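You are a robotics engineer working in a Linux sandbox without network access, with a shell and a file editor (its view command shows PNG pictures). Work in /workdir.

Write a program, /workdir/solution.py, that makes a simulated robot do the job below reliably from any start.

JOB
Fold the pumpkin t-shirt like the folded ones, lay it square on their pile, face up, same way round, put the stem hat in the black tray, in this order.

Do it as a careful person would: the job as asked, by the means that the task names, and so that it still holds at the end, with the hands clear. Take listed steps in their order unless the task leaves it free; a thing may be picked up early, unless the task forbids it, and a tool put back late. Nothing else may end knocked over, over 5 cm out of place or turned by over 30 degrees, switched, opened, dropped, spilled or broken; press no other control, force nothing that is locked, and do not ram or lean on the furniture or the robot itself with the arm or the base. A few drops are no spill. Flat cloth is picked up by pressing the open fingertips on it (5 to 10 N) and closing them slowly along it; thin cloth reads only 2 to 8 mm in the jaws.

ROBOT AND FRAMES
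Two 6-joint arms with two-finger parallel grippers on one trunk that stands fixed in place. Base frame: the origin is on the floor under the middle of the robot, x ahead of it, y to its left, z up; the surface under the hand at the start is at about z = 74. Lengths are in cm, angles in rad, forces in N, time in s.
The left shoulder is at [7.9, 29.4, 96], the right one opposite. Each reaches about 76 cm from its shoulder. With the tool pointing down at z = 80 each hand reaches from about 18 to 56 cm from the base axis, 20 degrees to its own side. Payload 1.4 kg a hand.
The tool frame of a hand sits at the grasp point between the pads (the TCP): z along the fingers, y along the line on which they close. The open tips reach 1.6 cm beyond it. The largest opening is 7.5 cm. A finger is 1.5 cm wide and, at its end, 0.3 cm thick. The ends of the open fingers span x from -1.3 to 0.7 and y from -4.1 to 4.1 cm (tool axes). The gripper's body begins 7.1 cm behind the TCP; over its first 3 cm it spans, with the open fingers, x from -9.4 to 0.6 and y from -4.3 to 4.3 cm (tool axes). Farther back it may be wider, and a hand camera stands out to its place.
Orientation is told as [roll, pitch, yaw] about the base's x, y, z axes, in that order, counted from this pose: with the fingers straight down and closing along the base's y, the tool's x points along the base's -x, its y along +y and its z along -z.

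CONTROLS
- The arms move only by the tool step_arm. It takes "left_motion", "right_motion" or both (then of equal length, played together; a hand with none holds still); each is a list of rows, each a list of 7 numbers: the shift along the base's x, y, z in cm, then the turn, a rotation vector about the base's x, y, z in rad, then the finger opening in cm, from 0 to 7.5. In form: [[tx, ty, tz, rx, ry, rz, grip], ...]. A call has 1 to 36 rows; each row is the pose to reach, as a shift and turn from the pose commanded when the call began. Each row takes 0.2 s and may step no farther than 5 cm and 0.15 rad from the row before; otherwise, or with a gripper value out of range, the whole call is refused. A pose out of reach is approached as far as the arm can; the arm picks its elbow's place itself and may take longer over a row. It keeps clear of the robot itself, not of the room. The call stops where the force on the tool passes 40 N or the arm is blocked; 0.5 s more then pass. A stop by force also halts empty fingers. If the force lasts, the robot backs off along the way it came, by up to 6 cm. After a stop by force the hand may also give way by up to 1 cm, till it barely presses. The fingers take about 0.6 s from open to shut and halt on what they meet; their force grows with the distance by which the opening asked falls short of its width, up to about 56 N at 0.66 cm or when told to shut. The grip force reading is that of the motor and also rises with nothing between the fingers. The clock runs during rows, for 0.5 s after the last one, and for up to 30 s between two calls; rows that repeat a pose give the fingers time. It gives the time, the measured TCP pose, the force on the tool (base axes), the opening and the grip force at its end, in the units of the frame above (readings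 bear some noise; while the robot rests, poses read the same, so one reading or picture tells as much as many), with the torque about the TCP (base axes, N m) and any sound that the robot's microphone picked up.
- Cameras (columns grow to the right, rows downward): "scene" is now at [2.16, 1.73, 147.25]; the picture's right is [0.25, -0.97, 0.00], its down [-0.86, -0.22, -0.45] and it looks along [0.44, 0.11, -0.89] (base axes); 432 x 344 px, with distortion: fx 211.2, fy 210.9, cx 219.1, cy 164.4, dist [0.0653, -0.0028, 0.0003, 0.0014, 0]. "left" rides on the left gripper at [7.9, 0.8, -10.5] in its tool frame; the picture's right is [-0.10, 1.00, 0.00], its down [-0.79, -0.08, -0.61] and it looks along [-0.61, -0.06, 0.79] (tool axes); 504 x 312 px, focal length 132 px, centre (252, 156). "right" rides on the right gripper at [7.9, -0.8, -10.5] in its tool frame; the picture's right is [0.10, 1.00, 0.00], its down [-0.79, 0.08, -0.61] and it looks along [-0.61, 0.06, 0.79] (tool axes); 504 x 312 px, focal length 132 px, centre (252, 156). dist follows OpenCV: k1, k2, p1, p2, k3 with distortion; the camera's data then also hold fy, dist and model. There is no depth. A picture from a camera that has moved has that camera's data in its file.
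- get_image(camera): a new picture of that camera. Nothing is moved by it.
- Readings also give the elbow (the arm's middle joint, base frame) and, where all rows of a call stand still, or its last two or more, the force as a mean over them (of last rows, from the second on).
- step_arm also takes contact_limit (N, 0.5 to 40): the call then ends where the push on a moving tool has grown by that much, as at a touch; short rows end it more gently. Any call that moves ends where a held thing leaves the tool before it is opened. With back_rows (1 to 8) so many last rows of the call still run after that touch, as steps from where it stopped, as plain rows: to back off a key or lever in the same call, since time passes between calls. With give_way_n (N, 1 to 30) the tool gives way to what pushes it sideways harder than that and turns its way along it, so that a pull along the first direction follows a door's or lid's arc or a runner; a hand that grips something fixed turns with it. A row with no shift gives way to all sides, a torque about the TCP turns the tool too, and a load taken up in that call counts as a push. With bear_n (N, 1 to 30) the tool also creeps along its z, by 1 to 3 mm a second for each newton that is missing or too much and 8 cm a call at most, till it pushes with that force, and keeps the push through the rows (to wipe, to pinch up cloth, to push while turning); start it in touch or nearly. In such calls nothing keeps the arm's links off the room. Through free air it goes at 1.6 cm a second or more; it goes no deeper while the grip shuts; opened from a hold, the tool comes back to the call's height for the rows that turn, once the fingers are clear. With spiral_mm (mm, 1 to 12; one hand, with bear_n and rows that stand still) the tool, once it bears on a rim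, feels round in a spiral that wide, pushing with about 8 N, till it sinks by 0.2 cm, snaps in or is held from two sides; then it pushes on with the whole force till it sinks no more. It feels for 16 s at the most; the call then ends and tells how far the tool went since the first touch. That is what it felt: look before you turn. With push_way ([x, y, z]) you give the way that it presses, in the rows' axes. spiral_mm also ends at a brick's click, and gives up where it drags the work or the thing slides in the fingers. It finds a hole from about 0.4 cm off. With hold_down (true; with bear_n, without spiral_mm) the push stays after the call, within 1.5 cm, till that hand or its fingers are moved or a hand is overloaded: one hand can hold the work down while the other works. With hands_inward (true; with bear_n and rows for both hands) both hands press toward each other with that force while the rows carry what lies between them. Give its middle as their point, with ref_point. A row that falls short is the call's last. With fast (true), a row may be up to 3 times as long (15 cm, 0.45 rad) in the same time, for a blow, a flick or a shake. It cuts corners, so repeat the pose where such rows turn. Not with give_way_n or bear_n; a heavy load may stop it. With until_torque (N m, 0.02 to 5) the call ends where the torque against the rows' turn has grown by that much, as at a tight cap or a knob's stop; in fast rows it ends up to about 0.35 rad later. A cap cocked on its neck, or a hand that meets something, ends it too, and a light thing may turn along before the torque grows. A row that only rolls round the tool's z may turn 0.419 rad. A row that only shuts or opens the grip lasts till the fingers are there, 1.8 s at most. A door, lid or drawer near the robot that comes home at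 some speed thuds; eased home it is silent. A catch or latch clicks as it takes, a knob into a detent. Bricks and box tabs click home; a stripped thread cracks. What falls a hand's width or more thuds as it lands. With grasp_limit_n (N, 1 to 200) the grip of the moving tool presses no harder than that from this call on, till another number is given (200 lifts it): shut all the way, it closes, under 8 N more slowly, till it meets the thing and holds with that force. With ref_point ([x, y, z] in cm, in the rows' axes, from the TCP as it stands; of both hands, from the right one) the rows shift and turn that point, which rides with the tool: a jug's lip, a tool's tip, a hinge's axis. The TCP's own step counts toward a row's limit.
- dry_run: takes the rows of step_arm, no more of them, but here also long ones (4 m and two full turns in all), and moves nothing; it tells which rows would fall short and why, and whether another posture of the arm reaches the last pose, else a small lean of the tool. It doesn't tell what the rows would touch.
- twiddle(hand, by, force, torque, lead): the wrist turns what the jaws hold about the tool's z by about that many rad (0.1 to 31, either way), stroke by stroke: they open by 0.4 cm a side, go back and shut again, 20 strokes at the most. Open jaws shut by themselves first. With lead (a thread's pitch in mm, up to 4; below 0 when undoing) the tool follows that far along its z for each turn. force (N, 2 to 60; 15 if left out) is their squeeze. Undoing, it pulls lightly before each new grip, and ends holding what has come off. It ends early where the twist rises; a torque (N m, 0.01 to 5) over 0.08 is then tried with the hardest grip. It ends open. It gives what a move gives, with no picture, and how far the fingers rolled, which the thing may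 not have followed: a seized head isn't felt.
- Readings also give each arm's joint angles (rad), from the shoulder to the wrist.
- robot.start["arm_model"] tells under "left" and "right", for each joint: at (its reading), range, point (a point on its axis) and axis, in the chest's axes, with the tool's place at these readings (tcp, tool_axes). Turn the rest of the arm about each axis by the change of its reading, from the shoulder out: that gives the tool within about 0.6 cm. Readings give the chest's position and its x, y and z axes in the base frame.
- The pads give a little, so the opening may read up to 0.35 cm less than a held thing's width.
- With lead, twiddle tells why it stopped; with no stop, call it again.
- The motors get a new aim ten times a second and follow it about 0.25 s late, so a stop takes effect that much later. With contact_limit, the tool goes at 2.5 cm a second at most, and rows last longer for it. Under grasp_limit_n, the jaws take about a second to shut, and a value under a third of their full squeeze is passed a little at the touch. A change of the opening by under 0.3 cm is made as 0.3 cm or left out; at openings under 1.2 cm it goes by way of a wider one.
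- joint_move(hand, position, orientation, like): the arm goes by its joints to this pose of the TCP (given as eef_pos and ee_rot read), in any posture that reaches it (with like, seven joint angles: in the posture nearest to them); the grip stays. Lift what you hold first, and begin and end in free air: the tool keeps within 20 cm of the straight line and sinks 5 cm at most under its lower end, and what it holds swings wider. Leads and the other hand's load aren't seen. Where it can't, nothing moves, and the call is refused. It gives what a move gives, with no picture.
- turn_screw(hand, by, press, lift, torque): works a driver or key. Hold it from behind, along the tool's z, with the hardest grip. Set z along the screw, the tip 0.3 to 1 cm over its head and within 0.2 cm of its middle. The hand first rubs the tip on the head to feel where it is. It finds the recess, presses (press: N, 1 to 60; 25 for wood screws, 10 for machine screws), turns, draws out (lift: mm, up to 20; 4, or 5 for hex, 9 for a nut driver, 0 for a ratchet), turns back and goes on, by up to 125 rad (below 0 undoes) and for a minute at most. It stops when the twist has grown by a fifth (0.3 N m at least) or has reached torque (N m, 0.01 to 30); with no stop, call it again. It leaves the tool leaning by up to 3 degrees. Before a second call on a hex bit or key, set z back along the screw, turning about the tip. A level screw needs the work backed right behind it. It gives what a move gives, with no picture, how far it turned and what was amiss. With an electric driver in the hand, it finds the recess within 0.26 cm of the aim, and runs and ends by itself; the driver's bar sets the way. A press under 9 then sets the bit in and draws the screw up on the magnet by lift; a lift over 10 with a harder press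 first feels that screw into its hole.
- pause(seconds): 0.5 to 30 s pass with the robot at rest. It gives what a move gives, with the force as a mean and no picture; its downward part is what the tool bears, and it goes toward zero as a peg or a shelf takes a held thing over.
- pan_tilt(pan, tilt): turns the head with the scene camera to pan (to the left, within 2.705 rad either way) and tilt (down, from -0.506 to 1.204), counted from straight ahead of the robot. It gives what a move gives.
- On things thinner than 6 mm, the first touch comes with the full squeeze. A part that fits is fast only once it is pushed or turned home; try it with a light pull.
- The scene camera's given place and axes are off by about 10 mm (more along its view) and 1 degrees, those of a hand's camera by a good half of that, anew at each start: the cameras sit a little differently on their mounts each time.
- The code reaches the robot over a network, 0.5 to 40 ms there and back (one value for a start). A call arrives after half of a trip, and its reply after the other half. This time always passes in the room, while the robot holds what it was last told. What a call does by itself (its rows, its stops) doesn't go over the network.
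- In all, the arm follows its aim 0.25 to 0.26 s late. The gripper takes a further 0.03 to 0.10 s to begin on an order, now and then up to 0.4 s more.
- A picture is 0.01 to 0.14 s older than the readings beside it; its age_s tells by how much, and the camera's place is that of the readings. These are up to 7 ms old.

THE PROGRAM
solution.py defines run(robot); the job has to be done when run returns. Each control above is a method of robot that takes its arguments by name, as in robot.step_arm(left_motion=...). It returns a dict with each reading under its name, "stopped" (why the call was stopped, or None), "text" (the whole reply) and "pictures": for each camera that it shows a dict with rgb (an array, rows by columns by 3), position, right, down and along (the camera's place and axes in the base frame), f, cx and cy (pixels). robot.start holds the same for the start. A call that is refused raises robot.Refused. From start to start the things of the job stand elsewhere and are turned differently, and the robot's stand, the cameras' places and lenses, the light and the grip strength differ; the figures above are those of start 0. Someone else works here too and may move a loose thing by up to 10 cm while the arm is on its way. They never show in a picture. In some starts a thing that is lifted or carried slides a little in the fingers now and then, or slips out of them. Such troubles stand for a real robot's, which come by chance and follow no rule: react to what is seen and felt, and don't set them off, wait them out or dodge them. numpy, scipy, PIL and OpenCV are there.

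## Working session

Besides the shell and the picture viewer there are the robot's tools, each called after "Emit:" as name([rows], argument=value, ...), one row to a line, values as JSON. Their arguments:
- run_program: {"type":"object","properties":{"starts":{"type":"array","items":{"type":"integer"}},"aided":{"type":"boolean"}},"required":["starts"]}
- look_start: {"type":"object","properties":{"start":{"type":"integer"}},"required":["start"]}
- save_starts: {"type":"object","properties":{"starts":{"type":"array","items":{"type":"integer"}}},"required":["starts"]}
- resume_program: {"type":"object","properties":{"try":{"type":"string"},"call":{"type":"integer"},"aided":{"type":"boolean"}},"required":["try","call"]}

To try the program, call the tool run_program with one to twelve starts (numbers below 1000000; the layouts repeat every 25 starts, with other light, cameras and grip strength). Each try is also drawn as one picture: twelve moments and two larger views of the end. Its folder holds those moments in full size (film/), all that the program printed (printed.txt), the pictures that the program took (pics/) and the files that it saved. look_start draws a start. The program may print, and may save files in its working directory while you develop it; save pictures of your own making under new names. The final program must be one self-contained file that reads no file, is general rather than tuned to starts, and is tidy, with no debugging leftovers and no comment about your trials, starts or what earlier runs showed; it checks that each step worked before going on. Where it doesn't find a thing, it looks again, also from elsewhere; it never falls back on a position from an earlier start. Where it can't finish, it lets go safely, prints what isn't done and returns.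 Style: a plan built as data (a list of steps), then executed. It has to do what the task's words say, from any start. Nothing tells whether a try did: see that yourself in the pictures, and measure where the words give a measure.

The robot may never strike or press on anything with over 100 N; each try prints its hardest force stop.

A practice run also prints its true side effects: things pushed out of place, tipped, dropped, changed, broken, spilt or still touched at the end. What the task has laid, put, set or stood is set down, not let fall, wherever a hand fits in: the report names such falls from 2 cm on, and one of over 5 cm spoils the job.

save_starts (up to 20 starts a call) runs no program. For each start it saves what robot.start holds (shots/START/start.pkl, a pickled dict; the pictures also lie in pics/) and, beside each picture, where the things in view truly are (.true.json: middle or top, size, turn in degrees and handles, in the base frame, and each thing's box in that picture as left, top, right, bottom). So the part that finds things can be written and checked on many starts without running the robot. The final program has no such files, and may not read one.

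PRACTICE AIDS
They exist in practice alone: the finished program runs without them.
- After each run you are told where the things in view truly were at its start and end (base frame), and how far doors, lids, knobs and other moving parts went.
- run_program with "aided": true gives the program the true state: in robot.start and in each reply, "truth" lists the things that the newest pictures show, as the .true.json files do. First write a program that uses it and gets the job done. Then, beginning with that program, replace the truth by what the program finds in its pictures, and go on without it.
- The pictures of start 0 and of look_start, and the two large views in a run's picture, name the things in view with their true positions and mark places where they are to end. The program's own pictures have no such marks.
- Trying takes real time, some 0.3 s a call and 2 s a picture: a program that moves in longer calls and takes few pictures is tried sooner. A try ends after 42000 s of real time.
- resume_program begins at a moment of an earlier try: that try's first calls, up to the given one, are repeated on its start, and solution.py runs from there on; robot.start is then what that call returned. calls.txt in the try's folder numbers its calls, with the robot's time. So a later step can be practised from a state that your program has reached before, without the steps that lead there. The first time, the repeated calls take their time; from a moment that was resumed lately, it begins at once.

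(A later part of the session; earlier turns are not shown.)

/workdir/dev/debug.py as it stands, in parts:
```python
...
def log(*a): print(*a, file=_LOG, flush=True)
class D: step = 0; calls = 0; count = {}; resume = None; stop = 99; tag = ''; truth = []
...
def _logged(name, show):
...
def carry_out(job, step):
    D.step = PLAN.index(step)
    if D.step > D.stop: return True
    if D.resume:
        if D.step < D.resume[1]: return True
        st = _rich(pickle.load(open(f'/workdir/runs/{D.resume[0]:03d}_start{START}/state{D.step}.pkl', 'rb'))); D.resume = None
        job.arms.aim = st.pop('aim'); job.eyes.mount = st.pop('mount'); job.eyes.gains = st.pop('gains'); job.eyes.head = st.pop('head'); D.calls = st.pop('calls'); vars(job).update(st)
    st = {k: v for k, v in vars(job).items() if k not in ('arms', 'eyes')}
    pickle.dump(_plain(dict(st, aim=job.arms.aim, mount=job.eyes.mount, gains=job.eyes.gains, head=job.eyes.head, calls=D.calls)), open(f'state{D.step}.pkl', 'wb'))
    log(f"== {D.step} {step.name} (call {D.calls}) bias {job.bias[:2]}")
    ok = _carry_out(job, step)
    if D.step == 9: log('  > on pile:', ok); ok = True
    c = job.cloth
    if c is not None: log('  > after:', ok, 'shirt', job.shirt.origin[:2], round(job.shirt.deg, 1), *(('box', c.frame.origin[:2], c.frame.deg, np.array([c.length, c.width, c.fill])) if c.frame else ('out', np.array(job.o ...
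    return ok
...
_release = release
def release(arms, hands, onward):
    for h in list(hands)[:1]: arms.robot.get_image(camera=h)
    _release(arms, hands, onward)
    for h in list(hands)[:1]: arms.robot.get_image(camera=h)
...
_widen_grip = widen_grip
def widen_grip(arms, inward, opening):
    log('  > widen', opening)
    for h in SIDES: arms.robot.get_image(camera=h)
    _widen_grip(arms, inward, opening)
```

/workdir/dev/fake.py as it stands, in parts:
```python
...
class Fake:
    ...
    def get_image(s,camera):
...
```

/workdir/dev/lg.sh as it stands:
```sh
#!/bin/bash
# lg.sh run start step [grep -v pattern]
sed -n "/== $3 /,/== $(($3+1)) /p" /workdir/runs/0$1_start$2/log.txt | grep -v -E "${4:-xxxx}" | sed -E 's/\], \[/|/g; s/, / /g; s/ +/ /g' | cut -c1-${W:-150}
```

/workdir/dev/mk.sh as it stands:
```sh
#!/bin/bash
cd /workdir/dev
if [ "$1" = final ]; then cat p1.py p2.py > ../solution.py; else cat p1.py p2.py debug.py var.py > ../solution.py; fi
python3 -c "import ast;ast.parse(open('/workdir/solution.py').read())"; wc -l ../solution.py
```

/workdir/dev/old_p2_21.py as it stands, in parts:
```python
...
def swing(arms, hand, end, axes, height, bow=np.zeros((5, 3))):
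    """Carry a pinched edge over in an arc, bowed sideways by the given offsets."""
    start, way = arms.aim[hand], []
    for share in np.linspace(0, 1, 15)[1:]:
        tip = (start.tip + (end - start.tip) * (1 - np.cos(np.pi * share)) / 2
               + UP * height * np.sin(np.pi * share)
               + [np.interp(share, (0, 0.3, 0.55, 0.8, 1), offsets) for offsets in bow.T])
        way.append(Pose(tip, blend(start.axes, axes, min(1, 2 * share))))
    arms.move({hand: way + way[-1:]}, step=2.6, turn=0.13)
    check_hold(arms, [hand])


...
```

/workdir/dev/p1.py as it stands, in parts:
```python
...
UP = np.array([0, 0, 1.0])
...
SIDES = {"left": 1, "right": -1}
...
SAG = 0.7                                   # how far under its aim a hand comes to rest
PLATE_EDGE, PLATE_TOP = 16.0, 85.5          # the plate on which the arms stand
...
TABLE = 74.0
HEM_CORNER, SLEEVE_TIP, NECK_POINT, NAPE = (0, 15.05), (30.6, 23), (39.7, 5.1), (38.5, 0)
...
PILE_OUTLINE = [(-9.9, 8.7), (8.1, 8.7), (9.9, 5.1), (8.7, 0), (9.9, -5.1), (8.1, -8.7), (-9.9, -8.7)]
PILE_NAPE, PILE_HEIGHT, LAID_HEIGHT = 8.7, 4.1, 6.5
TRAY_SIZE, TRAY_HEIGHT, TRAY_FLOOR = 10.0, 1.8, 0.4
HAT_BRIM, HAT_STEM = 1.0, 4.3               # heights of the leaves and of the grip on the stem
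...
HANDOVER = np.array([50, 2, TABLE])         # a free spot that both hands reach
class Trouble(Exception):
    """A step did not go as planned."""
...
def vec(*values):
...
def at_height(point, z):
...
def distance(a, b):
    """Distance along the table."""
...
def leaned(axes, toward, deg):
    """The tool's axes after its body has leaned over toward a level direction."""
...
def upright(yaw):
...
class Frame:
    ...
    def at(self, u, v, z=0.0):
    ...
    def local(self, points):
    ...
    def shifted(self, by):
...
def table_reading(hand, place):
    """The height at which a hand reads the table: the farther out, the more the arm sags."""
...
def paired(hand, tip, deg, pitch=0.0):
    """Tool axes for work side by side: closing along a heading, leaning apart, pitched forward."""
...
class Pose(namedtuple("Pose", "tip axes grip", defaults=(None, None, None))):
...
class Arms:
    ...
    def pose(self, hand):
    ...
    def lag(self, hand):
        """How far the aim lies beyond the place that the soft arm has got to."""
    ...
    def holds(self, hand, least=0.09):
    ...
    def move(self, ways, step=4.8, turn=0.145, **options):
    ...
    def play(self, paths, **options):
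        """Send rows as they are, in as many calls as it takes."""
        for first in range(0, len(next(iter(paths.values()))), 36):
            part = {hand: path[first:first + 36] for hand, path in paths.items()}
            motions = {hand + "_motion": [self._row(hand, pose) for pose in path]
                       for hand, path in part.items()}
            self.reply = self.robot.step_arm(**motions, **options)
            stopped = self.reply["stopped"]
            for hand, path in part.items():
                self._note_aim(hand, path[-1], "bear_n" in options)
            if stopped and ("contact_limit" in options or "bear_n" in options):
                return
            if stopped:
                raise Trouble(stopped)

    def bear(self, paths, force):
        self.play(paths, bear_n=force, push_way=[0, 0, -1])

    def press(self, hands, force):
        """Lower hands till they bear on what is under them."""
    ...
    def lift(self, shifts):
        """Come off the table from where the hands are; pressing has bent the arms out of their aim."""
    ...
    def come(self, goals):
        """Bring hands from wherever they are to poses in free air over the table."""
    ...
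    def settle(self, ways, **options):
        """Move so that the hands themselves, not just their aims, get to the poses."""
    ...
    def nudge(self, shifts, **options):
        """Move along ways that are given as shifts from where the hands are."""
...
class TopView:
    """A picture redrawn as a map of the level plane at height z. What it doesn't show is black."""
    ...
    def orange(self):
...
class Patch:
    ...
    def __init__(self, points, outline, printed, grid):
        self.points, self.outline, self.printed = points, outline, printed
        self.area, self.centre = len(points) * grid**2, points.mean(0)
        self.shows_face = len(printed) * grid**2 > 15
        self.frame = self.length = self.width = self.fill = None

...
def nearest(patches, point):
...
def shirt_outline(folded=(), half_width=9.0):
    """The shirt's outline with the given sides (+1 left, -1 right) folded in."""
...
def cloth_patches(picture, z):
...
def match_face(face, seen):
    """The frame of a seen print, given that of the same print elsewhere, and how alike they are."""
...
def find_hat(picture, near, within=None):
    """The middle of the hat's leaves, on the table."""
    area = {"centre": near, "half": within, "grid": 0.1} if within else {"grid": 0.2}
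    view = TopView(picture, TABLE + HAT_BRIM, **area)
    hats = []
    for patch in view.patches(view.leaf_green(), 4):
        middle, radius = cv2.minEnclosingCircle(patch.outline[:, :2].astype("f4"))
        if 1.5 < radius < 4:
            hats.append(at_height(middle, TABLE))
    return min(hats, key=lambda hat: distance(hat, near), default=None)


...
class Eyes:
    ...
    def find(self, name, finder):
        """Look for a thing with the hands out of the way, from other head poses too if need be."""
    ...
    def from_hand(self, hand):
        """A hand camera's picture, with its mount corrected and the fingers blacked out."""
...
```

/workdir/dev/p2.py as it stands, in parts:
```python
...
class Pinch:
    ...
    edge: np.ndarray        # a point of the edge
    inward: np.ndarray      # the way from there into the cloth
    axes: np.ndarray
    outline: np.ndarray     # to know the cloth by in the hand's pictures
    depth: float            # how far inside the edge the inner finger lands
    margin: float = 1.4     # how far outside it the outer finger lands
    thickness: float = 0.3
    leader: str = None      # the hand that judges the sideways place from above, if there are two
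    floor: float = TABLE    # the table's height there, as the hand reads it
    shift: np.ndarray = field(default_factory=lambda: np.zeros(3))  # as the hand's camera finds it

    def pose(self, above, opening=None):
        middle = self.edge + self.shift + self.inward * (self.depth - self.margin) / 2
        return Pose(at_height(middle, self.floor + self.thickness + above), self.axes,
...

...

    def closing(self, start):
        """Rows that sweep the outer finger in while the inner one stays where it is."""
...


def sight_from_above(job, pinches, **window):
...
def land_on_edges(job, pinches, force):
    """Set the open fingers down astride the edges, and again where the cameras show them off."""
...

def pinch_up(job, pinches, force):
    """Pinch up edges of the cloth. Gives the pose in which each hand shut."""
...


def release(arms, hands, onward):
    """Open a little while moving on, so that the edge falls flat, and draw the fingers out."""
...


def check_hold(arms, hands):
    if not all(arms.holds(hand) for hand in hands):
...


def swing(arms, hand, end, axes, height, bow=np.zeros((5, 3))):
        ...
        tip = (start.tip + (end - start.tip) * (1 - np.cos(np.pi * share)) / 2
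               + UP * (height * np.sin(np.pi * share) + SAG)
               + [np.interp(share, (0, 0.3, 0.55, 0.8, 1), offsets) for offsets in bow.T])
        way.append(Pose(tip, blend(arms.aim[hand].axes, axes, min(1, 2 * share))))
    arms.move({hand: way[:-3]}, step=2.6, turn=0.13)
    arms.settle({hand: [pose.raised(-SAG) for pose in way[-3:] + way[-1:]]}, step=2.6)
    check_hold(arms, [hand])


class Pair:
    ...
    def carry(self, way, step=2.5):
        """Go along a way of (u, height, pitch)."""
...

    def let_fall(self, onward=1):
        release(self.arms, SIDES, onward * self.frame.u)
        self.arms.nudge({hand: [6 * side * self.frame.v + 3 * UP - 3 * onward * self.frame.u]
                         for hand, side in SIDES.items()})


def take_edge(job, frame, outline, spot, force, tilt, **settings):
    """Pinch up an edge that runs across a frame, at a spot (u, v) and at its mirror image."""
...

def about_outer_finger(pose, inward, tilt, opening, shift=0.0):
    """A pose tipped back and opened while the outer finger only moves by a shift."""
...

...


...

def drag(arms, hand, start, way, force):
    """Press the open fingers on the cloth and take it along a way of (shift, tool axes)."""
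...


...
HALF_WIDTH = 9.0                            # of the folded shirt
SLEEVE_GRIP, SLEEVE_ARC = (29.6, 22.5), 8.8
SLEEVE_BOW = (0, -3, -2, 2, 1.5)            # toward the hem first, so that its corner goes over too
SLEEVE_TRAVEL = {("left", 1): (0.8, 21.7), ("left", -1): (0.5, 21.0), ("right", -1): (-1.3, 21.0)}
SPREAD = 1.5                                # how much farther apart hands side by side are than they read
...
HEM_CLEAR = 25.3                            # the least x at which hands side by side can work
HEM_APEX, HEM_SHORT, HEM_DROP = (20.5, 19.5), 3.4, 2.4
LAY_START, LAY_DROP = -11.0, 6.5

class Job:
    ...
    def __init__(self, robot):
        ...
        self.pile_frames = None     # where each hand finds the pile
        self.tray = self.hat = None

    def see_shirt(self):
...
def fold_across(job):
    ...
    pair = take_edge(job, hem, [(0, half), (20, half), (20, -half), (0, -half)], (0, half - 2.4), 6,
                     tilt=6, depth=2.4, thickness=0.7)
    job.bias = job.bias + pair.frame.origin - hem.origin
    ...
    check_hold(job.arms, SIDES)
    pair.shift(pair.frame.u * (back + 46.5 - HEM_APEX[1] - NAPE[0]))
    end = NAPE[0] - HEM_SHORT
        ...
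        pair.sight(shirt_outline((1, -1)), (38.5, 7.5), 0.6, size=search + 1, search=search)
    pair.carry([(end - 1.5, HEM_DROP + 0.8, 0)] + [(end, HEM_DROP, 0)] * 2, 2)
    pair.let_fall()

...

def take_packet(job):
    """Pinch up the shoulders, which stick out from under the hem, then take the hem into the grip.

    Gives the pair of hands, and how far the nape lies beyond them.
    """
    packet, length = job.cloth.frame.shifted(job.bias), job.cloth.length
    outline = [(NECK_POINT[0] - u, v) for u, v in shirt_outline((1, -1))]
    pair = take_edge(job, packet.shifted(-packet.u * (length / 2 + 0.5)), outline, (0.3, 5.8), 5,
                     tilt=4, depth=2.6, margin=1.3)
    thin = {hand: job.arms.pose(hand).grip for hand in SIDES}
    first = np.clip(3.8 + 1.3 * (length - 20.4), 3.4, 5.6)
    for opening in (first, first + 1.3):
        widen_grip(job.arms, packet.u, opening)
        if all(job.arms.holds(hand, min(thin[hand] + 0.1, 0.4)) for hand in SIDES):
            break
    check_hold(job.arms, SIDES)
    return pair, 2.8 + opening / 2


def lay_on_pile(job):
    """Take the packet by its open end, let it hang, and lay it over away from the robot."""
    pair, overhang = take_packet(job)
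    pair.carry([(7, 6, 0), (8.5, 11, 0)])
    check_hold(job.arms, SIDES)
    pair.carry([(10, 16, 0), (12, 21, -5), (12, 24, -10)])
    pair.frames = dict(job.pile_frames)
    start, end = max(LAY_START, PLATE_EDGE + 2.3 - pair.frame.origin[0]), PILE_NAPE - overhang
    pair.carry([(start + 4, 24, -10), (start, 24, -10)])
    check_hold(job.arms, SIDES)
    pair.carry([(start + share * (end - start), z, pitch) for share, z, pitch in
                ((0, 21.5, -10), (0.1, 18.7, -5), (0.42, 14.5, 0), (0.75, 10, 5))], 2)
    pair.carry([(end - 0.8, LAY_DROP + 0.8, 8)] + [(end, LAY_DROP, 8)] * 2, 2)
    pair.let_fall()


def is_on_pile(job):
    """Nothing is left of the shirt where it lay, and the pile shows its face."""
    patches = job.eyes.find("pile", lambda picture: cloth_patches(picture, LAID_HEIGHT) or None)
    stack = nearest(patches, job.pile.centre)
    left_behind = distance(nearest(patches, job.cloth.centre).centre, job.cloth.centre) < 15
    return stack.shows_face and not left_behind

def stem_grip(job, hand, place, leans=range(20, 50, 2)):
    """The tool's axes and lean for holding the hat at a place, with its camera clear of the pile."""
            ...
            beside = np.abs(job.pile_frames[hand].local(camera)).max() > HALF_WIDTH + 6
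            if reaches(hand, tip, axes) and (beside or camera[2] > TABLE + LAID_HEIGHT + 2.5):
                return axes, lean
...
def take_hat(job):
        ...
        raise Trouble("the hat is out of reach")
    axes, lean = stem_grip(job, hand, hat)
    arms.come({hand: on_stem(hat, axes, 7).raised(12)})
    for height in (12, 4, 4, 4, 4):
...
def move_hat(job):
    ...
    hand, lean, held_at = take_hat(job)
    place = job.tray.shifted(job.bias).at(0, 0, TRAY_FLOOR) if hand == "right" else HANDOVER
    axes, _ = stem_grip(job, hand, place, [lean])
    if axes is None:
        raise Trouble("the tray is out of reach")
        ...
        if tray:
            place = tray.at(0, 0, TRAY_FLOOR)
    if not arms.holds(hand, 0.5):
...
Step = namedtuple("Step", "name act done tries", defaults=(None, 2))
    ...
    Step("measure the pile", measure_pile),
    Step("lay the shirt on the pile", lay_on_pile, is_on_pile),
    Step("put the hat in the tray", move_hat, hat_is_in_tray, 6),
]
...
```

View /workdir/v/o.png

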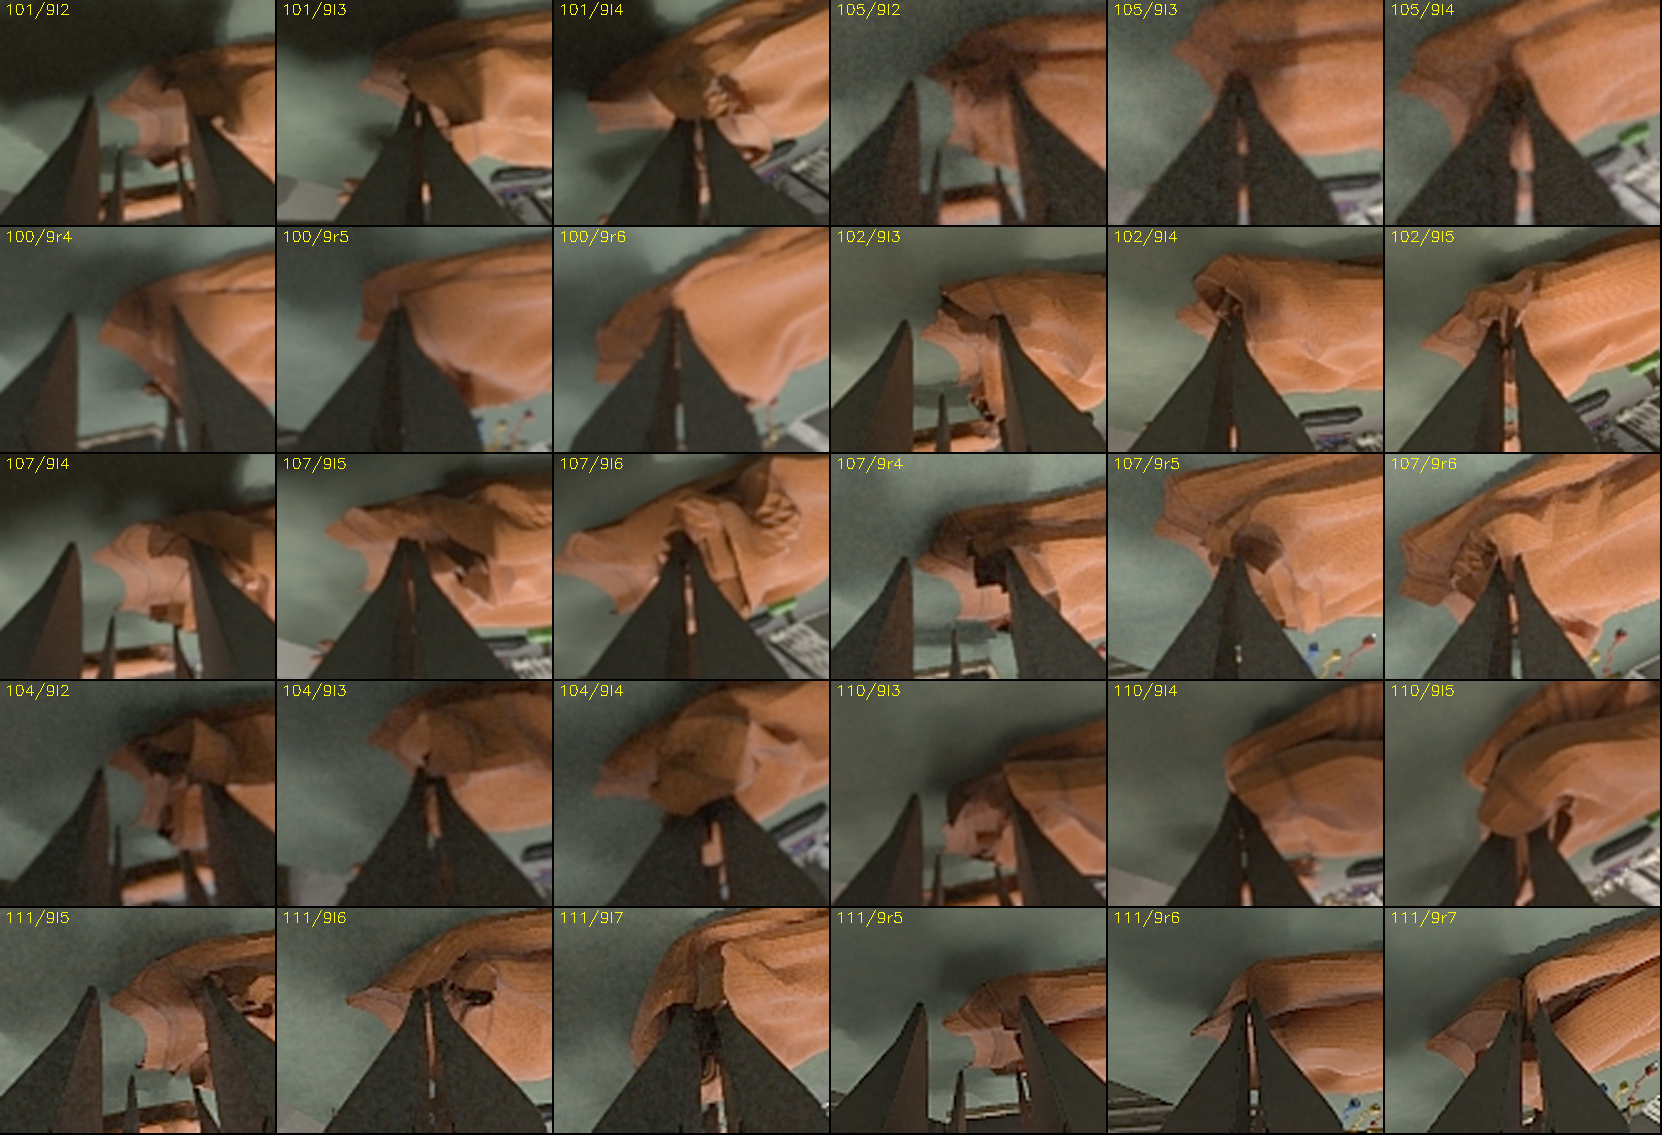

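```bash
cd /workdir/dev; grep -n -A22 "def closing" old_p2_21.py | head -40; grep -n -A14 "def lay_on_pile" old_p2_21.py; for s in 75 76 77 79 80 81 82 84 85; do echo "## $s"; W=230 ./lg.sh 21 $s 9 "rise|park|match|pic" | grep -E "pinch_up|PRINT" | head -4 | sed -E 's/\[[0-9]+\] //' | cut -c1-175; done
```

```text
39:    def closing(self, start, rows):
40-        """Rows that sweep the outer finger in while the inner one stays where it is."""
41-        def inner_finger(opening, tilt):
42-            slope = self.inward * np.cos(np.radians(tilt)) - UP * np.sin(np.radians(tilt))
43-            return (opening + 0.3 * (opening > 0)) / 2 * slope
44-
45-        path, first = [], self.tilt(start.grip)
46-        tilt = first
47-        for row in range(1, rows + 4):
48-            opening = start.grip * max(0, 1 - row / rows)
49-            tilt = min(tilt + 4, self.tilt(opening))
50-            path.append(Pose(start.tip + inner_finger(start.grip, first) - inner_finger(opening, tilt),
51-                             leaned(start.axes, -self.inward, tilt - first), opening))
52-        return path
53-
54-
55-def land_on_edges(job, pinches, force):
56-    """Set the open fingers down astride the edges, and again where the cameras show them off."""
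57-    arms = job.arms
58-    arms.settle({hand: [pinch.pose(3, 5.5)] for hand, pinch in pinches.items()}, step=4)
59-    for hand, pinch in pinches.items():
60-        pinch.sight(job.eyes.from_hand(hand), FLOOR)
61-    arms.settle({hand: [pinch.pose(2.7), pinch.pose(1.4)] for hand, pinch in pinches.items()})
402:def lay_on_pile(job):
403-    """Take the packet by its open end, let it hang, and lay it over away from the robot."""
404-    packet = job.cloth.frame.shifted(job.bias)
405-    pair = take_edge(job, packet.shifted(-packet.u * (job.cloth.length / 2 + 0.3)), job.cloth.width + 0.6,
406-                     6, BITE_LEAST, depth=BITE_DEPTH, margin=1.0, thickness=1.0, scoop=BITE_SCOOP)
407-    pair.carry([(3, 6, 0), (4.5, 11, 0)])
408-    check_hold(job.arms, SIDES)
409-    pair.carry([(6.5, 16, 0), (9, 21, -5), (9, 24.5, -10)])
410-    pair.frame = job.pile_frame
411-    start = max(LAY_START, PLATE_EDGE + 2.3 - pair.frame.origin[0])
412-    pair.carry([(start + 4, 24.5, -10), (start, 24.5, -10)])
413-    check_hold(job.arms, SIDES)
414-    pair.skew = job.pile_skew
415-    pair.carry([(start, 22, -10), (start + 2.5, 19.7, -5), (-2, 15.3, 0), (3, 10.5, 5)], 2)
416-    pair.carry([(LAY_END - 0.8, LAY_DROP + 0.8, 8)] + [(LAY_END, LAY_DROP, 8)] * 2, 2)
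## 75
128 pinch_up l[34.9 20.8 75.8][35 -25 -111] F[-1 0 3] o0.0/35 r[34.8 11. 74.7][-36 -27 102] F[-2 -1 5] o0.0/44 
130 pinch_up l[34.5 20.8 77.4][33 -25 -110] F[0 1 0] o5.53/0 r[35.4 9.6 76.3][-36 -25 100] F[1 -1 1] o5.51/0 
141 pinch_up l[36.6 20.7 75.9][35 -25 -111] F[-1 0 4] o0.27/54 r[37.1 11. 74.8][-36 -27 102] F[-2 -1 5] o0.0/34 
143 pinch_up l[36. 20.9 77.3][32 -25 -110] F[0 0 0] o5.53/0 r[38.1 9.6 76.3][-36 -25 100] F[2 1 0] o5.53/0 
## 76
119 pinch_up l[33.4 29.9 74.8][26 -27 -103] F[0 0 1] o1.44/0 r[34.9 17.4 74.5][-29 -28 102] F[0 -1 2] o1.28/0 STOP stopped in row 6 (left hand): the force on the tool passed i
 PRINT Trouble in 'lay the shirt on the pile': stopped in row 6 (left hand): the force on the tool passed its limit at 40 N (the readings are from after the stop); the command
135 pinch_up l[36.2 30. 74.8][36 -24 -109] F[-2 0 5] o0.19/46 r[36.6 17.8 74.4][-37 -28 105] F[-2 -2 5] o0.29/52 
137 pinch_up l[35.3 29.7 76. ][33 -25 -108] F[0 0 -1] o5.5/0 r[37.1 16.3 75.8][-35 -26 103] F[0 1 1] o5.5/0 
## 77
140 pinch_up l[37.7 20.1 74.7][34 -25 -114] F[0 0 2] o0.0/2 r[35.2 10.7 76.3][-35 -27 99] F[-2 -2 4] o0.0/8 
142 pinch_up l[37.6 20.2 76.5][33 -25 -113] F[1 1 -1] o5.53/0 r[35.7 9.5 77.7][-34 -25 97] F[1 0 0] o5.53/0 
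158 pinch_up l[39.1 20.8 74.9][34 -25 -113] F[0 0 1] o0.0/39 r[36.8 11.4 76.3][-35 -27 99] F[-3 -2 6] o0.15/29 
160 pinch_up l[39.2 20.8 76.9][33 -25 -113] F[0 0 0] o5.51/0 r[37.3 10.4 77.7][-34 -25 98] F[0 1 0] o5.51/0 
## 79
129 pinch_up l[35.3 12.3 73.7][37 -26 -107] F[-2 0 5] o0.0/11 r[35.9 -1.4 72.9][-37 -27 107] F[0 -1 5] o0.0/41 
131 pinch_up l[35. 13.1 75. ][34 -24 -106] F[0 1 0] o5.54/0 r[36.1 -2.4 74.5][-36 -25 106] F[1 0 0] o5.54/0 
139 pinch_up l[37.8 11.8 73.9][38 -25 -108] F[-2 2 5] o0.29/36 r[38.3 -0.8 73.4][-39 -27 108] F[-2 -1 5] o0.3/34 
141 pinch_up l[37.3 12.7 75. ][35 -24 -106] F[-1 -1 0] o5.49/0 r[38.1 -2. 74.4][-36 -25 106] F[0 2 0] o5.44/0 
## 80
119 pinch_up l[37.1 25.1 74.9][38 -25 -102] F[-2 1 6] o0.43/49 r[38.1 14.3 74.8][-38 -28 114] F[-1 -2 5] o0.43/53 
154 pinch_up l[38.3 17.8 74.6][33 -25 -99] F[-6 3 10] o0.0/44 r[48.8 22. 74.5][-42 -29 117] F[-2 -1 1] o0.0/44 
156 pinch_up l[37.7 17.5 76.3][31 -25 -99] F[-2 -2 0] o5.47/0 r[50.1 21. 76.8][-41 -28 115] F[2 1 -2] o5.5/0 
 PRINT Trouble in 'lay the shirt on the pile': stopped in row 1 (left hand): the arm was blocked (hand on the other arm); the commanded pose is now the measured one
## 81
145 pinch_up l[32.6 24.9 75.2][25 -29 -96] F[0 1 2] o1.25/2 r[33.9 14.2 75.7][-28 -26 108] F[0 2 0] o1.32/1 STOP stopped in row 8 (left hand): the force on the tool passed its
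 PRINT Trouble in 'lay the shirt on the pile': stopped in row 8 (left hand): the force on the tool passed its limit at 41 N (the readings are from after the stop); the command
167 pinch_up l[34.2 25. 75.6][34 -25 -101] F[-2 0 3] o0.46/6 r[36.6 15.6 75.7][-36 -27 112] F[-2 -1 4] o0.48/40 
## 82
132 pinch_up l[39. 32.3 75.2][34 -27 -110] F[-2 0 8] o0.19/58 r[35.5 23.5 76.3][-37 -28 99] F[-2 -3 6] o0.55/44 
134 pinch_up l[38.2 32. 76.3][30 -29 -107] F[0 0 -2] o5.52/0 
146 pinch_up l[39. 32.5 75.1][33 -28 -109] F[-1 0 6] o0.42/6 
181 pinch_up l[51.3 27.3 76.3][20 -14 -104] F[-1 2 2] o1.39/0 r[47.1 16. 76.1][-29 -23 84] F[-1 -3 1] o2.07/0 STOP stopped in row 8 (right hand): the force on the tool passed 
## 84
127 pinch_up l[36.3 28.4 73.9][36 -24 -107] F[-2 -1 6] o0.16/50 r[35.4 18.3 75. ][-37 -28 107] F[-2 -1 5] o0.45/10 
129 pinch_up l[35.5 28.2 75.2][34 -25 -106] F[-3 2 4] o5.45/0 r[35.9 17. 76.2][-36 -25 106] F[1 1 0] o5.44/0 
140 pinch_up l[38.5 28.7 73.8][36 -24 -107] F[-2 -1 4] o0.18/50 r[38.4 17.2 74.9][-38 -28 107] F[-2 -2 5] o0.41/50 
142 pinch_up l[38. 28.6 75.3][34 -25 -106] F[-2 1 3] o5.49/0 
## 85
115 pinch_up l[34.6 15.6 74.6][19 -28 -94] F[0 -1 0] o2.39/0 r[36. 4.6 74.8][-21 -29 105] F[1 0 1] o2.45/1 STOP stopped in row 5 (left hand): the force on the tool passed its 
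 PRINT Trouble in 'lay the shirt on the pile': stopped in row 5 (left hand): the force on the tool passed its limit at 40 N (the readings are from after the stop); the command
131 pinch_up l[37.7 15.3 74.3][38 -25 -103] F[-2 0 6] o0.42/44 r[38. 6.3 74.7][-38 -27 113] F[-1 -1 6] o0.74/33 
```

```bash
cd /workdir/dev; for s in $(seq 100 111); do echo -n "$s: "; for st in 2 3 5 6; do echo -n "[$st] "; W=230 ./lg.sh 24 $s $st "rise|park|match|pic" | grep -E "pinch_up" | grep -v "o5\.[45]" | grep -oE "(l|r)\[[0-9]|o[0-9.]+/" | tr -d '\n' | sed -E 's/\[[0-9]o/ /g; s/\// /g' | tr -s ' '; done; echo; done; W=230 ./lg.sh 24 111 9 "rise|park|match|pic" | sed -n 2,16p | sed -E 's/\[[0-9]+\] //'; W=230 ./lg.sh 24 111 6 "rise|park|match|pic" | grep -E "press|pinch_up"
```

```text
100: [2] l 0.22 [3] l 0.25 [5] l 0.19 l 0.1 l 0.22 [6] l 0.38 r 0.4 
101: [2] l 0.22 [3] l 0.18 [5] l 0.13 [6] l 0.62 r 0.42 
102: [2] l 0.22 [3] l 0.22 [5] l 0.19 [6] l 0.34 r 0.31 
103: [2] l 0.2 [3] r 0.17 [5] l 0.19 [6] l 0.31 r 0.27 
104: [2] l 0.23 [3] r 0.24 [5] l 0.15 l 0.21 [6] l 0.22 r 0.28 
105: [2] l 0.23 [3] l 0.18 [5] [6] l 0.34 r 0.26 
106: [2] l 0.22 [3] l 0.15 [5] l 0.22 l 0.15 [6] l 0.47 r 0.22 
107: [2] l 0.22 [3] l 0.18 [5] l 0.22 l 0.13 [6] l 0.44 r 0.33 
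108: [2] l 0.26 [3] l 0.18 [5] l 0.18 [6] l 0.44 r 0.44 
109: [2] l 0.23 [3] l 0.19 [5] [6] l 0.0 r 0.19 l 0.0 l 0.0 l 0.0 l 0.0 r 0.23 l 0.0 l 0.0 l 0.0 
110: [2] l 0.14 [3] l 0.14 [5] l 0.2 [6] l 0.2 r 0.41 
111: [2] l 0.23 [3] r 0.38 [5] [6] l 0.17 r 0.0 r 0.23 
127 come l[33.2 9.9 82.3][5 -33 -86] F[-1 1 0] o5.31/0 r[34.4 -1.4 82.3][-5 -33 98] F[0 -1 0] o5.57/0 
130 land_on_edges l[33.8 9.3 78.1][5 -33 -87] F[0 0 1] o5.31/0 r[35.2 -1.3 78.1][-5 -33 99] F[-2 -1 1] o5.57/0 
133 land_on_edges l[32.9 9.3 75.5][5 -33 -87] F[0 0 2] o3.92/0 r[34.9 -1.4 75.8][-6 -33 99] F[0 0 0] o3.86/0 
134 press l[32.9 9.3 75.1][5 -33 -87] F[-1 2 7] o3.92/0 r[34.8 -1.3 74.9][-5 -33 99] F[0 -1 6] o3.86/0 
137 land_on_edges l[33.1 11.7 77.4][6 -33 -87] F[0 0 2] o3.92/0 r[34. 0.5 77.2][-5 -33 99] F[1 -1 1] o3.86/0 
138 press l[33.1 11.7 75.2][6 -33 -87] F[-2 1 3] o3.92/0 r[34.4 1.1 75.3][-6 -34 99] F[1 0 2] o3.86/0 
139 press r[34.7 1.4 75.2][-7 -34 100] F[-1 -1 4] o3.86/0 
142 pinch_up l[35.1 11.4 75.3][6 -34 -87] F[-3 0 8] o0.0/8 r[36.4 2. 75.2][-6 -35 100] F[-3 -1 7] o0.0/37 
143 lift l[34.3 12.8 76.7][3 -33 -86] F[0 0 0] o0.0/9 r[35.9 1.2 76.1][-3 -32 98] F[0 0 -1] o0.0/36 
144 pinch_up l[34.6 12.7 76.8][3 -33 -86] F[0 0 -1] o5.45/0 r[36.3 1.4 76.5][-4 -32 98] F[-1 0 -1] o5.45/0 
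145 land_on_edges l[34.1 11.7 78.5][5 -33 -87] F[1 0 0] o5.45/0 r[35.6 1. 78.5][-5 -33 99] F[2 0 -2] o5.45/0 
148 land_on_edges l[33.5 10.9 76.5][5 -34 -87] F[0 0 0] o4.26/0 r[34.9 0.5 77. ][-6 -33 99] F[0 0 1] o4.26/0 
149 press l[33.9 10.6 75.3][6 -34 -87] F[-2 0 6] o4.26/0 r[35.1 0.6 75.2][-6 -34 100] F[-1 -1 4] o4.26/0 
152 pinch_up l[36. 10.4 75.5][6 -35 -88] F[-2 1 6] o0.17/41 r[37.1 1.3 75.3][-6 -35 100] F[-3 -1 5] o0.17/44 
153 lift l[35.3 11.6 76.7][4 -33 -86] F[0 -1 -1] o0.17/42 r[36.7 0.7 76.4][-3 -33 98] F[0 0 0] o0.17/44 
64 [84] press l[26.4 12.4 75.4][9 -34 -100] F[-1 1 7] o3.8/0 r[26. 2.7 75.5][-7 -33 88] F[0 -2 8] o3.77/0 
68 [87] press l[25.9 15.3 75.1][8 -33 -99] F[-1 3 11] o3.83/0 r[26.6 5. 75.6][-8 -33 89] F[-1 0 1] o3.77/0 
69 [89] press r[26.6 5. 75.5][-8 -33 89] F[0 -3 8] o3.77/0 
73 [93] press l[27.5 15.2 75.1][8 -33 -99] F[-1 2 10] o3.83/1 r[25.3 4.9 75.6][-7 -33 89] F[-1 -1 4] o3.77/0 
76 [95] pinch_up l[28.5 15. 74.9][6 -34 -99] F[-3 1 5] o0.17/53 r[25.3 4.6 75.2][-3 -33 87] F[-4 -2 6] o0.0/40 
78 [98] pinch_up r[25.9 4.4 77.6][-7 -32 88] F[1 1 -1] o5.48/0 
82 [102] press r[24.4 5.5 75.6][-7 -33 88] F[0 -2 6] o4.18/0 
85 [105] press r[24.8 5.4 75.7][-7 -33 88] F[-1 0 1] o4.18/0 
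86 [107] press r[24.8 5.4 75.6][-7 -33 88] F[-2 -3 7] o4.18/0 
88 [109] pinch_up r[27. 6. 75.5][-8 -35 89] F[-3 -2 6] o0.23/28 
```

```bash
cd /workdir/dev; python3 - <<'EOF'
s=open('p1.py').read()
def rep(a,b,n=1):
    global s
    assert s.count(a)>=1,a
    s=s.replace(a,b)
rep("len(printed) * grid**2 > 15","len(printed) * grid**2 > 10")
rep('"""The middle of the hat\'s leaves, on the table."""','"""The middle of the hat\'s leaves, at the level of a point of the table near it."""')
rep("view = TopView(picture, TABLE + HAT_BRIM, **area)","view = TopView(picture, near[2] + HAT_BRIM, **area)")
rep("hats.append(at_height(middle, TABLE))","hats.append(at_height(middle, near[2]))")
rep("PILE_NAPE, PILE_HEIGHT, LAID_HEIGHT = 8.7, 4.1, 6.5","PILE_NAPE, PILE_HEIGHT, LAID_HEIGHT = 8.7, 4.1, 7.7")
rep('''            if stopped:
                raise Trouble(stopped)
''','''            if stopped:
                raise Trouble(stopped)
            if "out of reach" in self.reply["text"]:
                return
''')
open('p1.py','w').write(s)

s=open('p2.py').read()
rep('''    floor: float = TABLE    #''','''    push_back: float = None  # where layers lie stacked: how far to take back one that is in the way
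    floor: float = TABLE    #''')
rep('''    def closing(self, start):''','''    def left_behind(self, picture):
        spot = self.edge + self.shift + 0.7 * self.inward
        return TopView(picture, self.floor + 0.2, spot, 0.8, 0.1).orange().mean() > 0.5

    def closing(self, start):''')
a=s.index('def pinch_up'); b=s.index('def check_hold')
s=s[:a]+'''def missed_layers(job, pinches):
    """Raise the pinched edges for a look under them. Gives the hands that left the lowest layer lying."""
    raised = {hand: 1.7 * UP + 1.5 * pinch.inward for hand, pinch in pinches.items()}
    job.arms.nudge({hand: [shift] * 2 for hand, shift in raised.items()})
    missed = [hand for hand, pinch in pinches.items() if pinch.left_behind(job.eyes.from_hand(hand))]
    job.arms.nudge({hand: [(hand in missed) * pinch.push_back * pinch.inward - raised[hand]]
                    for hand, pinch in pinches.items()})
    return missed


def pinch_up(job, pinches, force):
    """Pinch up edges of the cloth. Gives the pose in which each hand shut."""
    arms, shut = job.arms, {}
    for hand, pinch in pinches.items():
        pinch.floor = table_reading(hand, pinch.edge)
    arms.come({hand: pinch.pose(8, 5.5) for hand, pinch in pinches.items()})
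    sight_from_above(job, pinches, size=7, search=5.5)
    for _ in range(4):
        land_on_edges(job, pinches, force)
        arms.bear({hand: pinch.closing(arms.aim[hand]) for hand, pinch in pinches.items()}, force)
        shut.update({hand: arms.pose(hand) for hand in pinches})
        arms.lift({hand: UP + 0.3 * pinch.inward for hand, pinch in pinches.items()})
        stacked = {hand: pinch for hand, pinch in pinches.items()
                   if arms.holds(hand) and pinch.push_back is not None}
        missed = missed_layers(job, stacked) if stacked else []
        pinches = {hand: pinch for hand, pinch in pinches.items() if hand in missed or not arms.holds(hand)}
        if not pinches:
            return shut
        arms.move({hand: [Pose(grip=5.5)] * 3 for hand in pinches})
        for pinch in pinches.values():
            pinch.depth += 0.2
            pinch.axes = leaned(pinch.axes, -pinch.inward, 3)
    raise Trouble("the fingers do not get hold of the cloth")


def release(arms, hands, onward, stroke=2.0):
    """Open a little while moving on, so that the edge falls flat, and draw the fingers out."""
    way = [(0.3, 0, 1.5), (0.8, 0, 2.5), (stroke, 0.5, 2.5), (stroke, 2, 2.5)]
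    paths = {hand: [Pose(arms.aim[hand].tip + on * onward + up * UP, grip=grip) for on, up, grip in way]
             for hand in hands}
    for hand, path in paths.items():
        path.append(Pose(path[-1].tip - 4 * arms.aim[hand].axes[:, 2]))
    arms.move(paths, step=1.5)


'''+s[b:]
rep('''               + UP * (height * np.sin(np.pi * share) + SAG)''','''               + UP * (height * np.sin(np.pi * share) + arms.lag(hand)[2])''')
rep('''    arms.move({hand: way[:-3]}, step=2.6, turn=0.13)
    arms.settle({hand: [pose.raised(-SAG) for pose in way[-3:] + way[-1:]]}, step=2.6)
''','''    arms.move({hand: way + way[-1:]}, step=2.6, turn=0.13)
''')
rep('''    def let_fall(self, onward=1):
        release(self.arms, SIDES, onward * self.frame.u)
        self.arms.nudge({hand: [6 * side * self.frame.v + 3 * UP - 3 * onward * self.frame.u]''','''    def let_fall(self, stroke):
        release(self.arms, SIDES, self.frame.u, stroke)
        self.arms.nudge({hand: [6 * side * self.frame.v + 3 * UP - 3 * self.frame.u]''')
a=s.index('def about_outer_finger'); b=s.index('def drag')
s=s[:a]+'''def about_outer_finger(pose, inward, axes, opening, shift=0.0):
    """A pose turned and opened while the outer finger only moves by a shift."""
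    def to_inner_finger(axes, opening):
        return axes[:, 1] * np.sign(axes[:, 1] @ inward) * opening / 2

    return Pose(pose.tip - to_inner_finger(pose.axes, pose.grip) + to_inner_finger(axes, opening) + shift,
                axes, opening)


def widen_grip(arms, frame, opening):
    """With the outer fingers left under the held edge, reach over the layers behind it and shut again."""
    def tilted(hand, tilt):
        return paired(hand, arms.aim[hand].tip, frame.deg, -tilt)

    def reach_over(tilt, openings, shift=0.0):
        arms.move({hand: [about_outer_finger(arms.aim[hand], frame.u, tilted(hand, tilt), each, shift)
                          for each in openings] for hand in SIDES}, turn=0.1)

    reach_over(34, [0, 0], 0.6 * frame.u)
    reach_over(34, opening * vec(0.33, 0.66, 1, 1))
    reach_over(16, [opening], -0.3 * UP)
    arms.press(SIDES, 6)
    arms.bear({hand: [Pose(aim.tip, tilted(hand, 16 + 9 * share), opening * (1 - share))
                      for share in np.clip(np.arange(10) / 6, 0, 1)] for hand, aim in arms.aim.items()}, 6)
    arms.lift({hand: 1.2 * UP + 0.3 * frame.u for hand in SIDES})


'''+s[b:]
rep("SLEEVE_GRIP, SLEEVE_ARC = (29.6, 22.5), 8.8","SLEEVE_GRIP, SLEEVE_ARC = (29.6, 22.5), 7.6")
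rep('''{("left", 1): (0.8, 21.7), ("left", -1): (0.5, 21.0), ("right", -1): (-1.3, 21.0)}''','''{("left", 1): (-0.3, 21.7), ("left", -1): (-0.5, 22.0), ("right", -1): (-2.1, 20.5)}''')
rep("(20.5, 19.5), 3.4, 2.4","(20.5, 19.5), 5.7, 2.4")
rep("LAY_START, LAY_DROP = -11.0, 6.5","SHOULDER_GRIP, SHOULDER_TILT = (0.3, 5.8), 11\nLAY_START, LAY_END, LAY_DROP = -11.0, 4.9, 6.5")
rep('''        self.tray = self.hat = None
''','''        self.pair = None            # the hands, while they hold the folded shirt
        self.laid = None            # frame of the shirt on the pile
        self.nudges = 0             # how often it has been moved there
        self.tray = self.hat = None
''')
rep("tilt=6, depth=2.4, thickness=0.7)","tilt=9, depth=2.4, thickness=0.7, push_back=0)")
rep("back + 46.5 -","back + 44.5 -")
rep('''(end, HEM_DROP, 0)] * 2, 2)
    pair.let_fall()''','''(end, HEM_DROP, 0)] * 2, 2)
    pair.let_fall(2)''')
a=s.index('def take_packet'); b=s.index('def stem_grip')
s=s[:a]+'''def take_packet(job):
    """Pinch up the shoulders, which stick out from under the hem, then take the hem into the grip."""
    packet, length = job.cloth.frame.shifted(job.bias), job.cloth.length
    outline = [(NECK_POINT[0] - u, v) for u, v in shirt_outline((1, -1))]
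    job.pair = take_edge(job, packet.shifted(-packet.u * (length / 2 + 0.5)), outline, SHOULDER_GRIP, 5,
                         tilt=SHOULDER_TILT, depth=2.6, margin=1.3, push_back=1.5)
    widen_grip(job.arms, packet, np.clip(4.2 + 1.3 * (length - 21), 3.8, 5.6))
    job.pair.carry([(7, 5, 0)])
    check_hold(job.arms, SIDES)


def lay_on_pile(job):
    """Let the packet hang from its open end, and lay it over away from the robot."""
    pair = job.pair
    pair.carry([(8.5, 11, 0), (10, 16, 0), (12, 20, -5), (12, 23, -10)])
    pair.frames = dict(job.pile_frames)
    start = max(LAY_START, PLATE_EDGE + 2.3 - pair.frame.origin[0])
    pair.carry([(start + 5, 23, -10), (start, 21.5, -10)])
    check_hold(job.arms, SIDES)
    pair.carry([(start + share * (LAY_END - start), z, pitch) for share, z, pitch in
                ((0, 20.5, -10), (0.1, 18.2, -5), (0.42, 14.3, 0), (0.75, 10, 5))], 2)
    pair.carry([(LAY_END - 0.8, LAY_DROP + 0.8, 8)] + [(LAY_END, LAY_DROP, 8)] * 2, 2)
    pair.let_fall(5)


def is_square(job):
    """The shirt's print lies over the place where that of the pile showed."""
    def finder(picture):
        stack = nearest(cloth_patches(picture, LAID_HEIGHT), job.pile.centre)
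        if stack and stack.shows_face:
            frame, likeness = match_face(job.pile, stack)
            return frame if likeness > 0.7 else None

    job.laid, pile = job.eyes.find("shirt's face", finder), job.pile.frame
    slack = 1 + 0.3 * job.nudges
    return distance(job.laid.origin, pile.origin) < 1.2 * slack and abs(job.laid.deg - pile.deg) < 4.5 * slack


def square_up(job):
    shift, by = job.pile.frame.origin - job.laid.origin, 1.15 * (job.pile.frame.deg - job.laid.deg)
    spot = job.pile_frames["right"].at(0, 0, LAID_HEIGHT) - shift
    drag(job.arms, "right", Pose(spot, upright(-by / 2), 7.4), [(shift, upright(by / 2))], 7)
    job.nudges += 1


'''+s[b:]
rep("camera[2] > TABLE + LAID_HEIGHT + 2.5","camera[2] > TABLE + LAID_HEIGHT + 1.3")
rep('''    axes, lean = stem_grip(job, hand, hat)
    arms.come(''','''    hat[2] = table_reading(hand, hat)
    axes, lean = stem_grip(job, hand, hat)
    arms.come(''')
rep('''    place = job.tray.shifted(job.bias).at(0, 0, TRAY_FLOOR) if hand == "right" else HANDOVER
''','''    place = job.tray.shifted(job.bias).at(0, 0, TRAY_FLOOR) if hand == "right" else HANDOVER
    place = place + (table_reading(hand, place) - TABLE) * UP
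''')
rep("place = tray.at(0, 0, TRAY_FLOOR)","place = at_height(tray.origin, place[2])")
rep('''    Step("lay the shirt on the pile", lay_on_pile, is_on_pile),
''','''    Step("take the folded shirt by its open end", take_packet),
    Step("lay it on the pile", lay_on_pile, tries=1),
    Step("set it square on the pile", square_up, is_square, 3),
''')
open('p2.py','w').write(s)

s=open('debug.py').read()
rep("/state{D.step}.pkl', 'rb')))","/state{D.resume[-1]}.pkl', 'rb')))")
rep("not in ('arms', 'eyes')","not in ('arms', 'eyes', 'pair')")
rep("if D.step == 9: log('  > on pile:', ok); ok = True","if D.step == 11: log('  > square:', ok); ok = True")
rep('''def release(arms, hands, onward):''','''def release(arms, hands, *a):''')
rep("_release(arms, hands, onward)","_release(arms, hands, *a)")
rep("    for h in SIDES: arms.robot.get_image(camera=h)\n    _widen_grip(arms, inward, opening)","    _widen_grip(arms, inward, opening)\n    for h in SIDES: arms.robot.get_image(camera=h)")
s+='''_logged('missed_layers', lambda r, a: r)
_logged('match_face', lambda r, a: f"shift {np.array(a[0].frame.local(r[0].origin))} turn {r[0].deg - a[0].frame.deg} q{r[1]:.2f}")
'''
open('debug.py','w').write(s)
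EOF
cat > var.py <<'EOF'
D.resume = (24, 11, 10); D.stop = 11
EOF
./mk.sh; grep -n "== 10" ../runs/024_start{108,110,111,106}/log.txt; cat fake.py | head -50
```

```text
1349 ../solution.py
../runs/024_start108/log.txt:210:== 10 put the hat in the tray (call 154) bias [ 1.4 -0.7]
../runs/024_start110/log.txt:210:== 10 put the hat in the tray (call 154) bias [-1.1 -0.1]
../runs/024_start111/log.txt:244:== 10 put the hat in the tray (call 178) bias [-1.5 -0.9]
../runs/024_start106/log.txt:289:== 10 put the hat in the tray (call 220) bias [ 2.5 -0.5]
# offline smoke test: an ideal robot that returns saved pictures
import sys,pickle,glob,json,os,numpy as np,runpy
from scipy.spatial.transform import Rotation as Rot
from view import load
def things(n): return json.load(open(glob.glob(f'/workdir/shots/{n}/pics/*scene.true.json')[0]))['things']
def centre(n,name): return np.array([t for t in things(n) if t['name']==name][0]['centre'])*[1,1,0]
class Fake:
    class Refused(Exception): pass
    def __init__(s,n):
        s.start=pickle.load(open(f'/workdir/shots/0/start.pkl','rb')); s.s=dict(s.start); s.s['stopped']=None; s.s['text']=''; s.phase=0; s.n=n
    def step_arm(s,**kw):
        s.s=dict(s.s); n=None
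        for h in ('left','right'):
            m=kw.get(h+'_motion')
            if m is None: continue
            m=np.array(m); assert len(m)<=36 and n in (None,len(m)); n=len(m)
            full=np.vstack([np.zeros(7),m]); st=np.linalg.norm(np.diff(full[:,:3],axis=0),axis=1).max(); r=Rot.from_rotvec(full[:,3:6]); tr=(r[1:]*r[:-1].inv()).magnitude().max()
            assert st<=5 and tr<=.15 and m[:,6].min()>=0 and m[:,6].max()<=7.5,(st,tr)
            s.s[h+'_eef_pos']=np.array(s.s[h+'_eef_pos'])+m[-1,:3]; s.s[h+'_ee_rot']=list((Rot.from_rotvec(m[-1,3:6])*Rot.from_euler('xyz',s.s[h+'_ee_rot'])).as_euler('xyz'))
            s.s[h+'_opening']=round(max(.8,m[-1,6]),2)
            if 'bear_n' in kw: s.s[h+'_eef_pos'][2]=75.8
        s.s['time_s']+=.2*n+.5; return s.s
    def get_image(s,camera):
        if camera!='scene': return s.s
        p=[s.start['pictures']['scene'],None,load('15_0','B')[0],load('15_0','P')[0],load('15_0','X')[0],load('15_0','T')[0],load('19_0','Y')[0],load('19_0','Y')[0]][s.phase]
        if p is None: p=dict(s.start['pictures']['scene'])
        d=centre(s.n,'pumpkin t-shirt')-centre(0,'pumpkin t-shirt'); d[0]*=s.phase<3
        return {**s.s,'pictures':{'scene':{**p,'position':p['position']+d}}}
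    def pan_tilt(s,**k): return s.s
    def pause(s,**k): return s.s
os.makedirs('/tmp/f',exist_ok=True); os.chdir('/tmp/f')
for n in sys.argv[1:]:
    os.environ['START']=n; g=runpy.run_path('/workdir/solution.py'); G=g['run'].__globals__; r=Fake(int(n)%25)
    G['match']=lambda *a,**k:(np.zeros(3),1.); G['mount_error']=lambda *a:np.zeros(3); G['white_balance']=lambda p:np.array([1.05,1.22,1.27]); ft=G['find_tray']; G['find_tray']=lambda p,*a: None if a else ft(p)
    fh=G['find_hat']; G['find_hat']=lambda p,near,within=None: near if within else (near if r.phase==7 else fh(p,near))
    def stepper(st,phase):
        def act(job): job.bias=np.array([1.3,.5,0]); st.act(job); r.phase=phase; job.see_shirt() if phase==3 else job.see_packet() if phase==5 else 0
        return st._replace(act=act)
    P=G['PLAN']
    for i,st in enumerate(P):
        for key,ph in (('left side',1),('right side',2),('pull',3),('hem up',4),('round',5),('lay the',6),('hat',7)):
            if key in st.name: P[i]=stepper(st,ph)
        if 'left side' in st.name: P[i]=P[i]._replace(done=lambda job,d=st.done:d(job) or r.phase>=1)
    if 'D' in G: G['D'].resume=None
    g['run'](r); print(n,'t',round(r.s['time_s']))
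```

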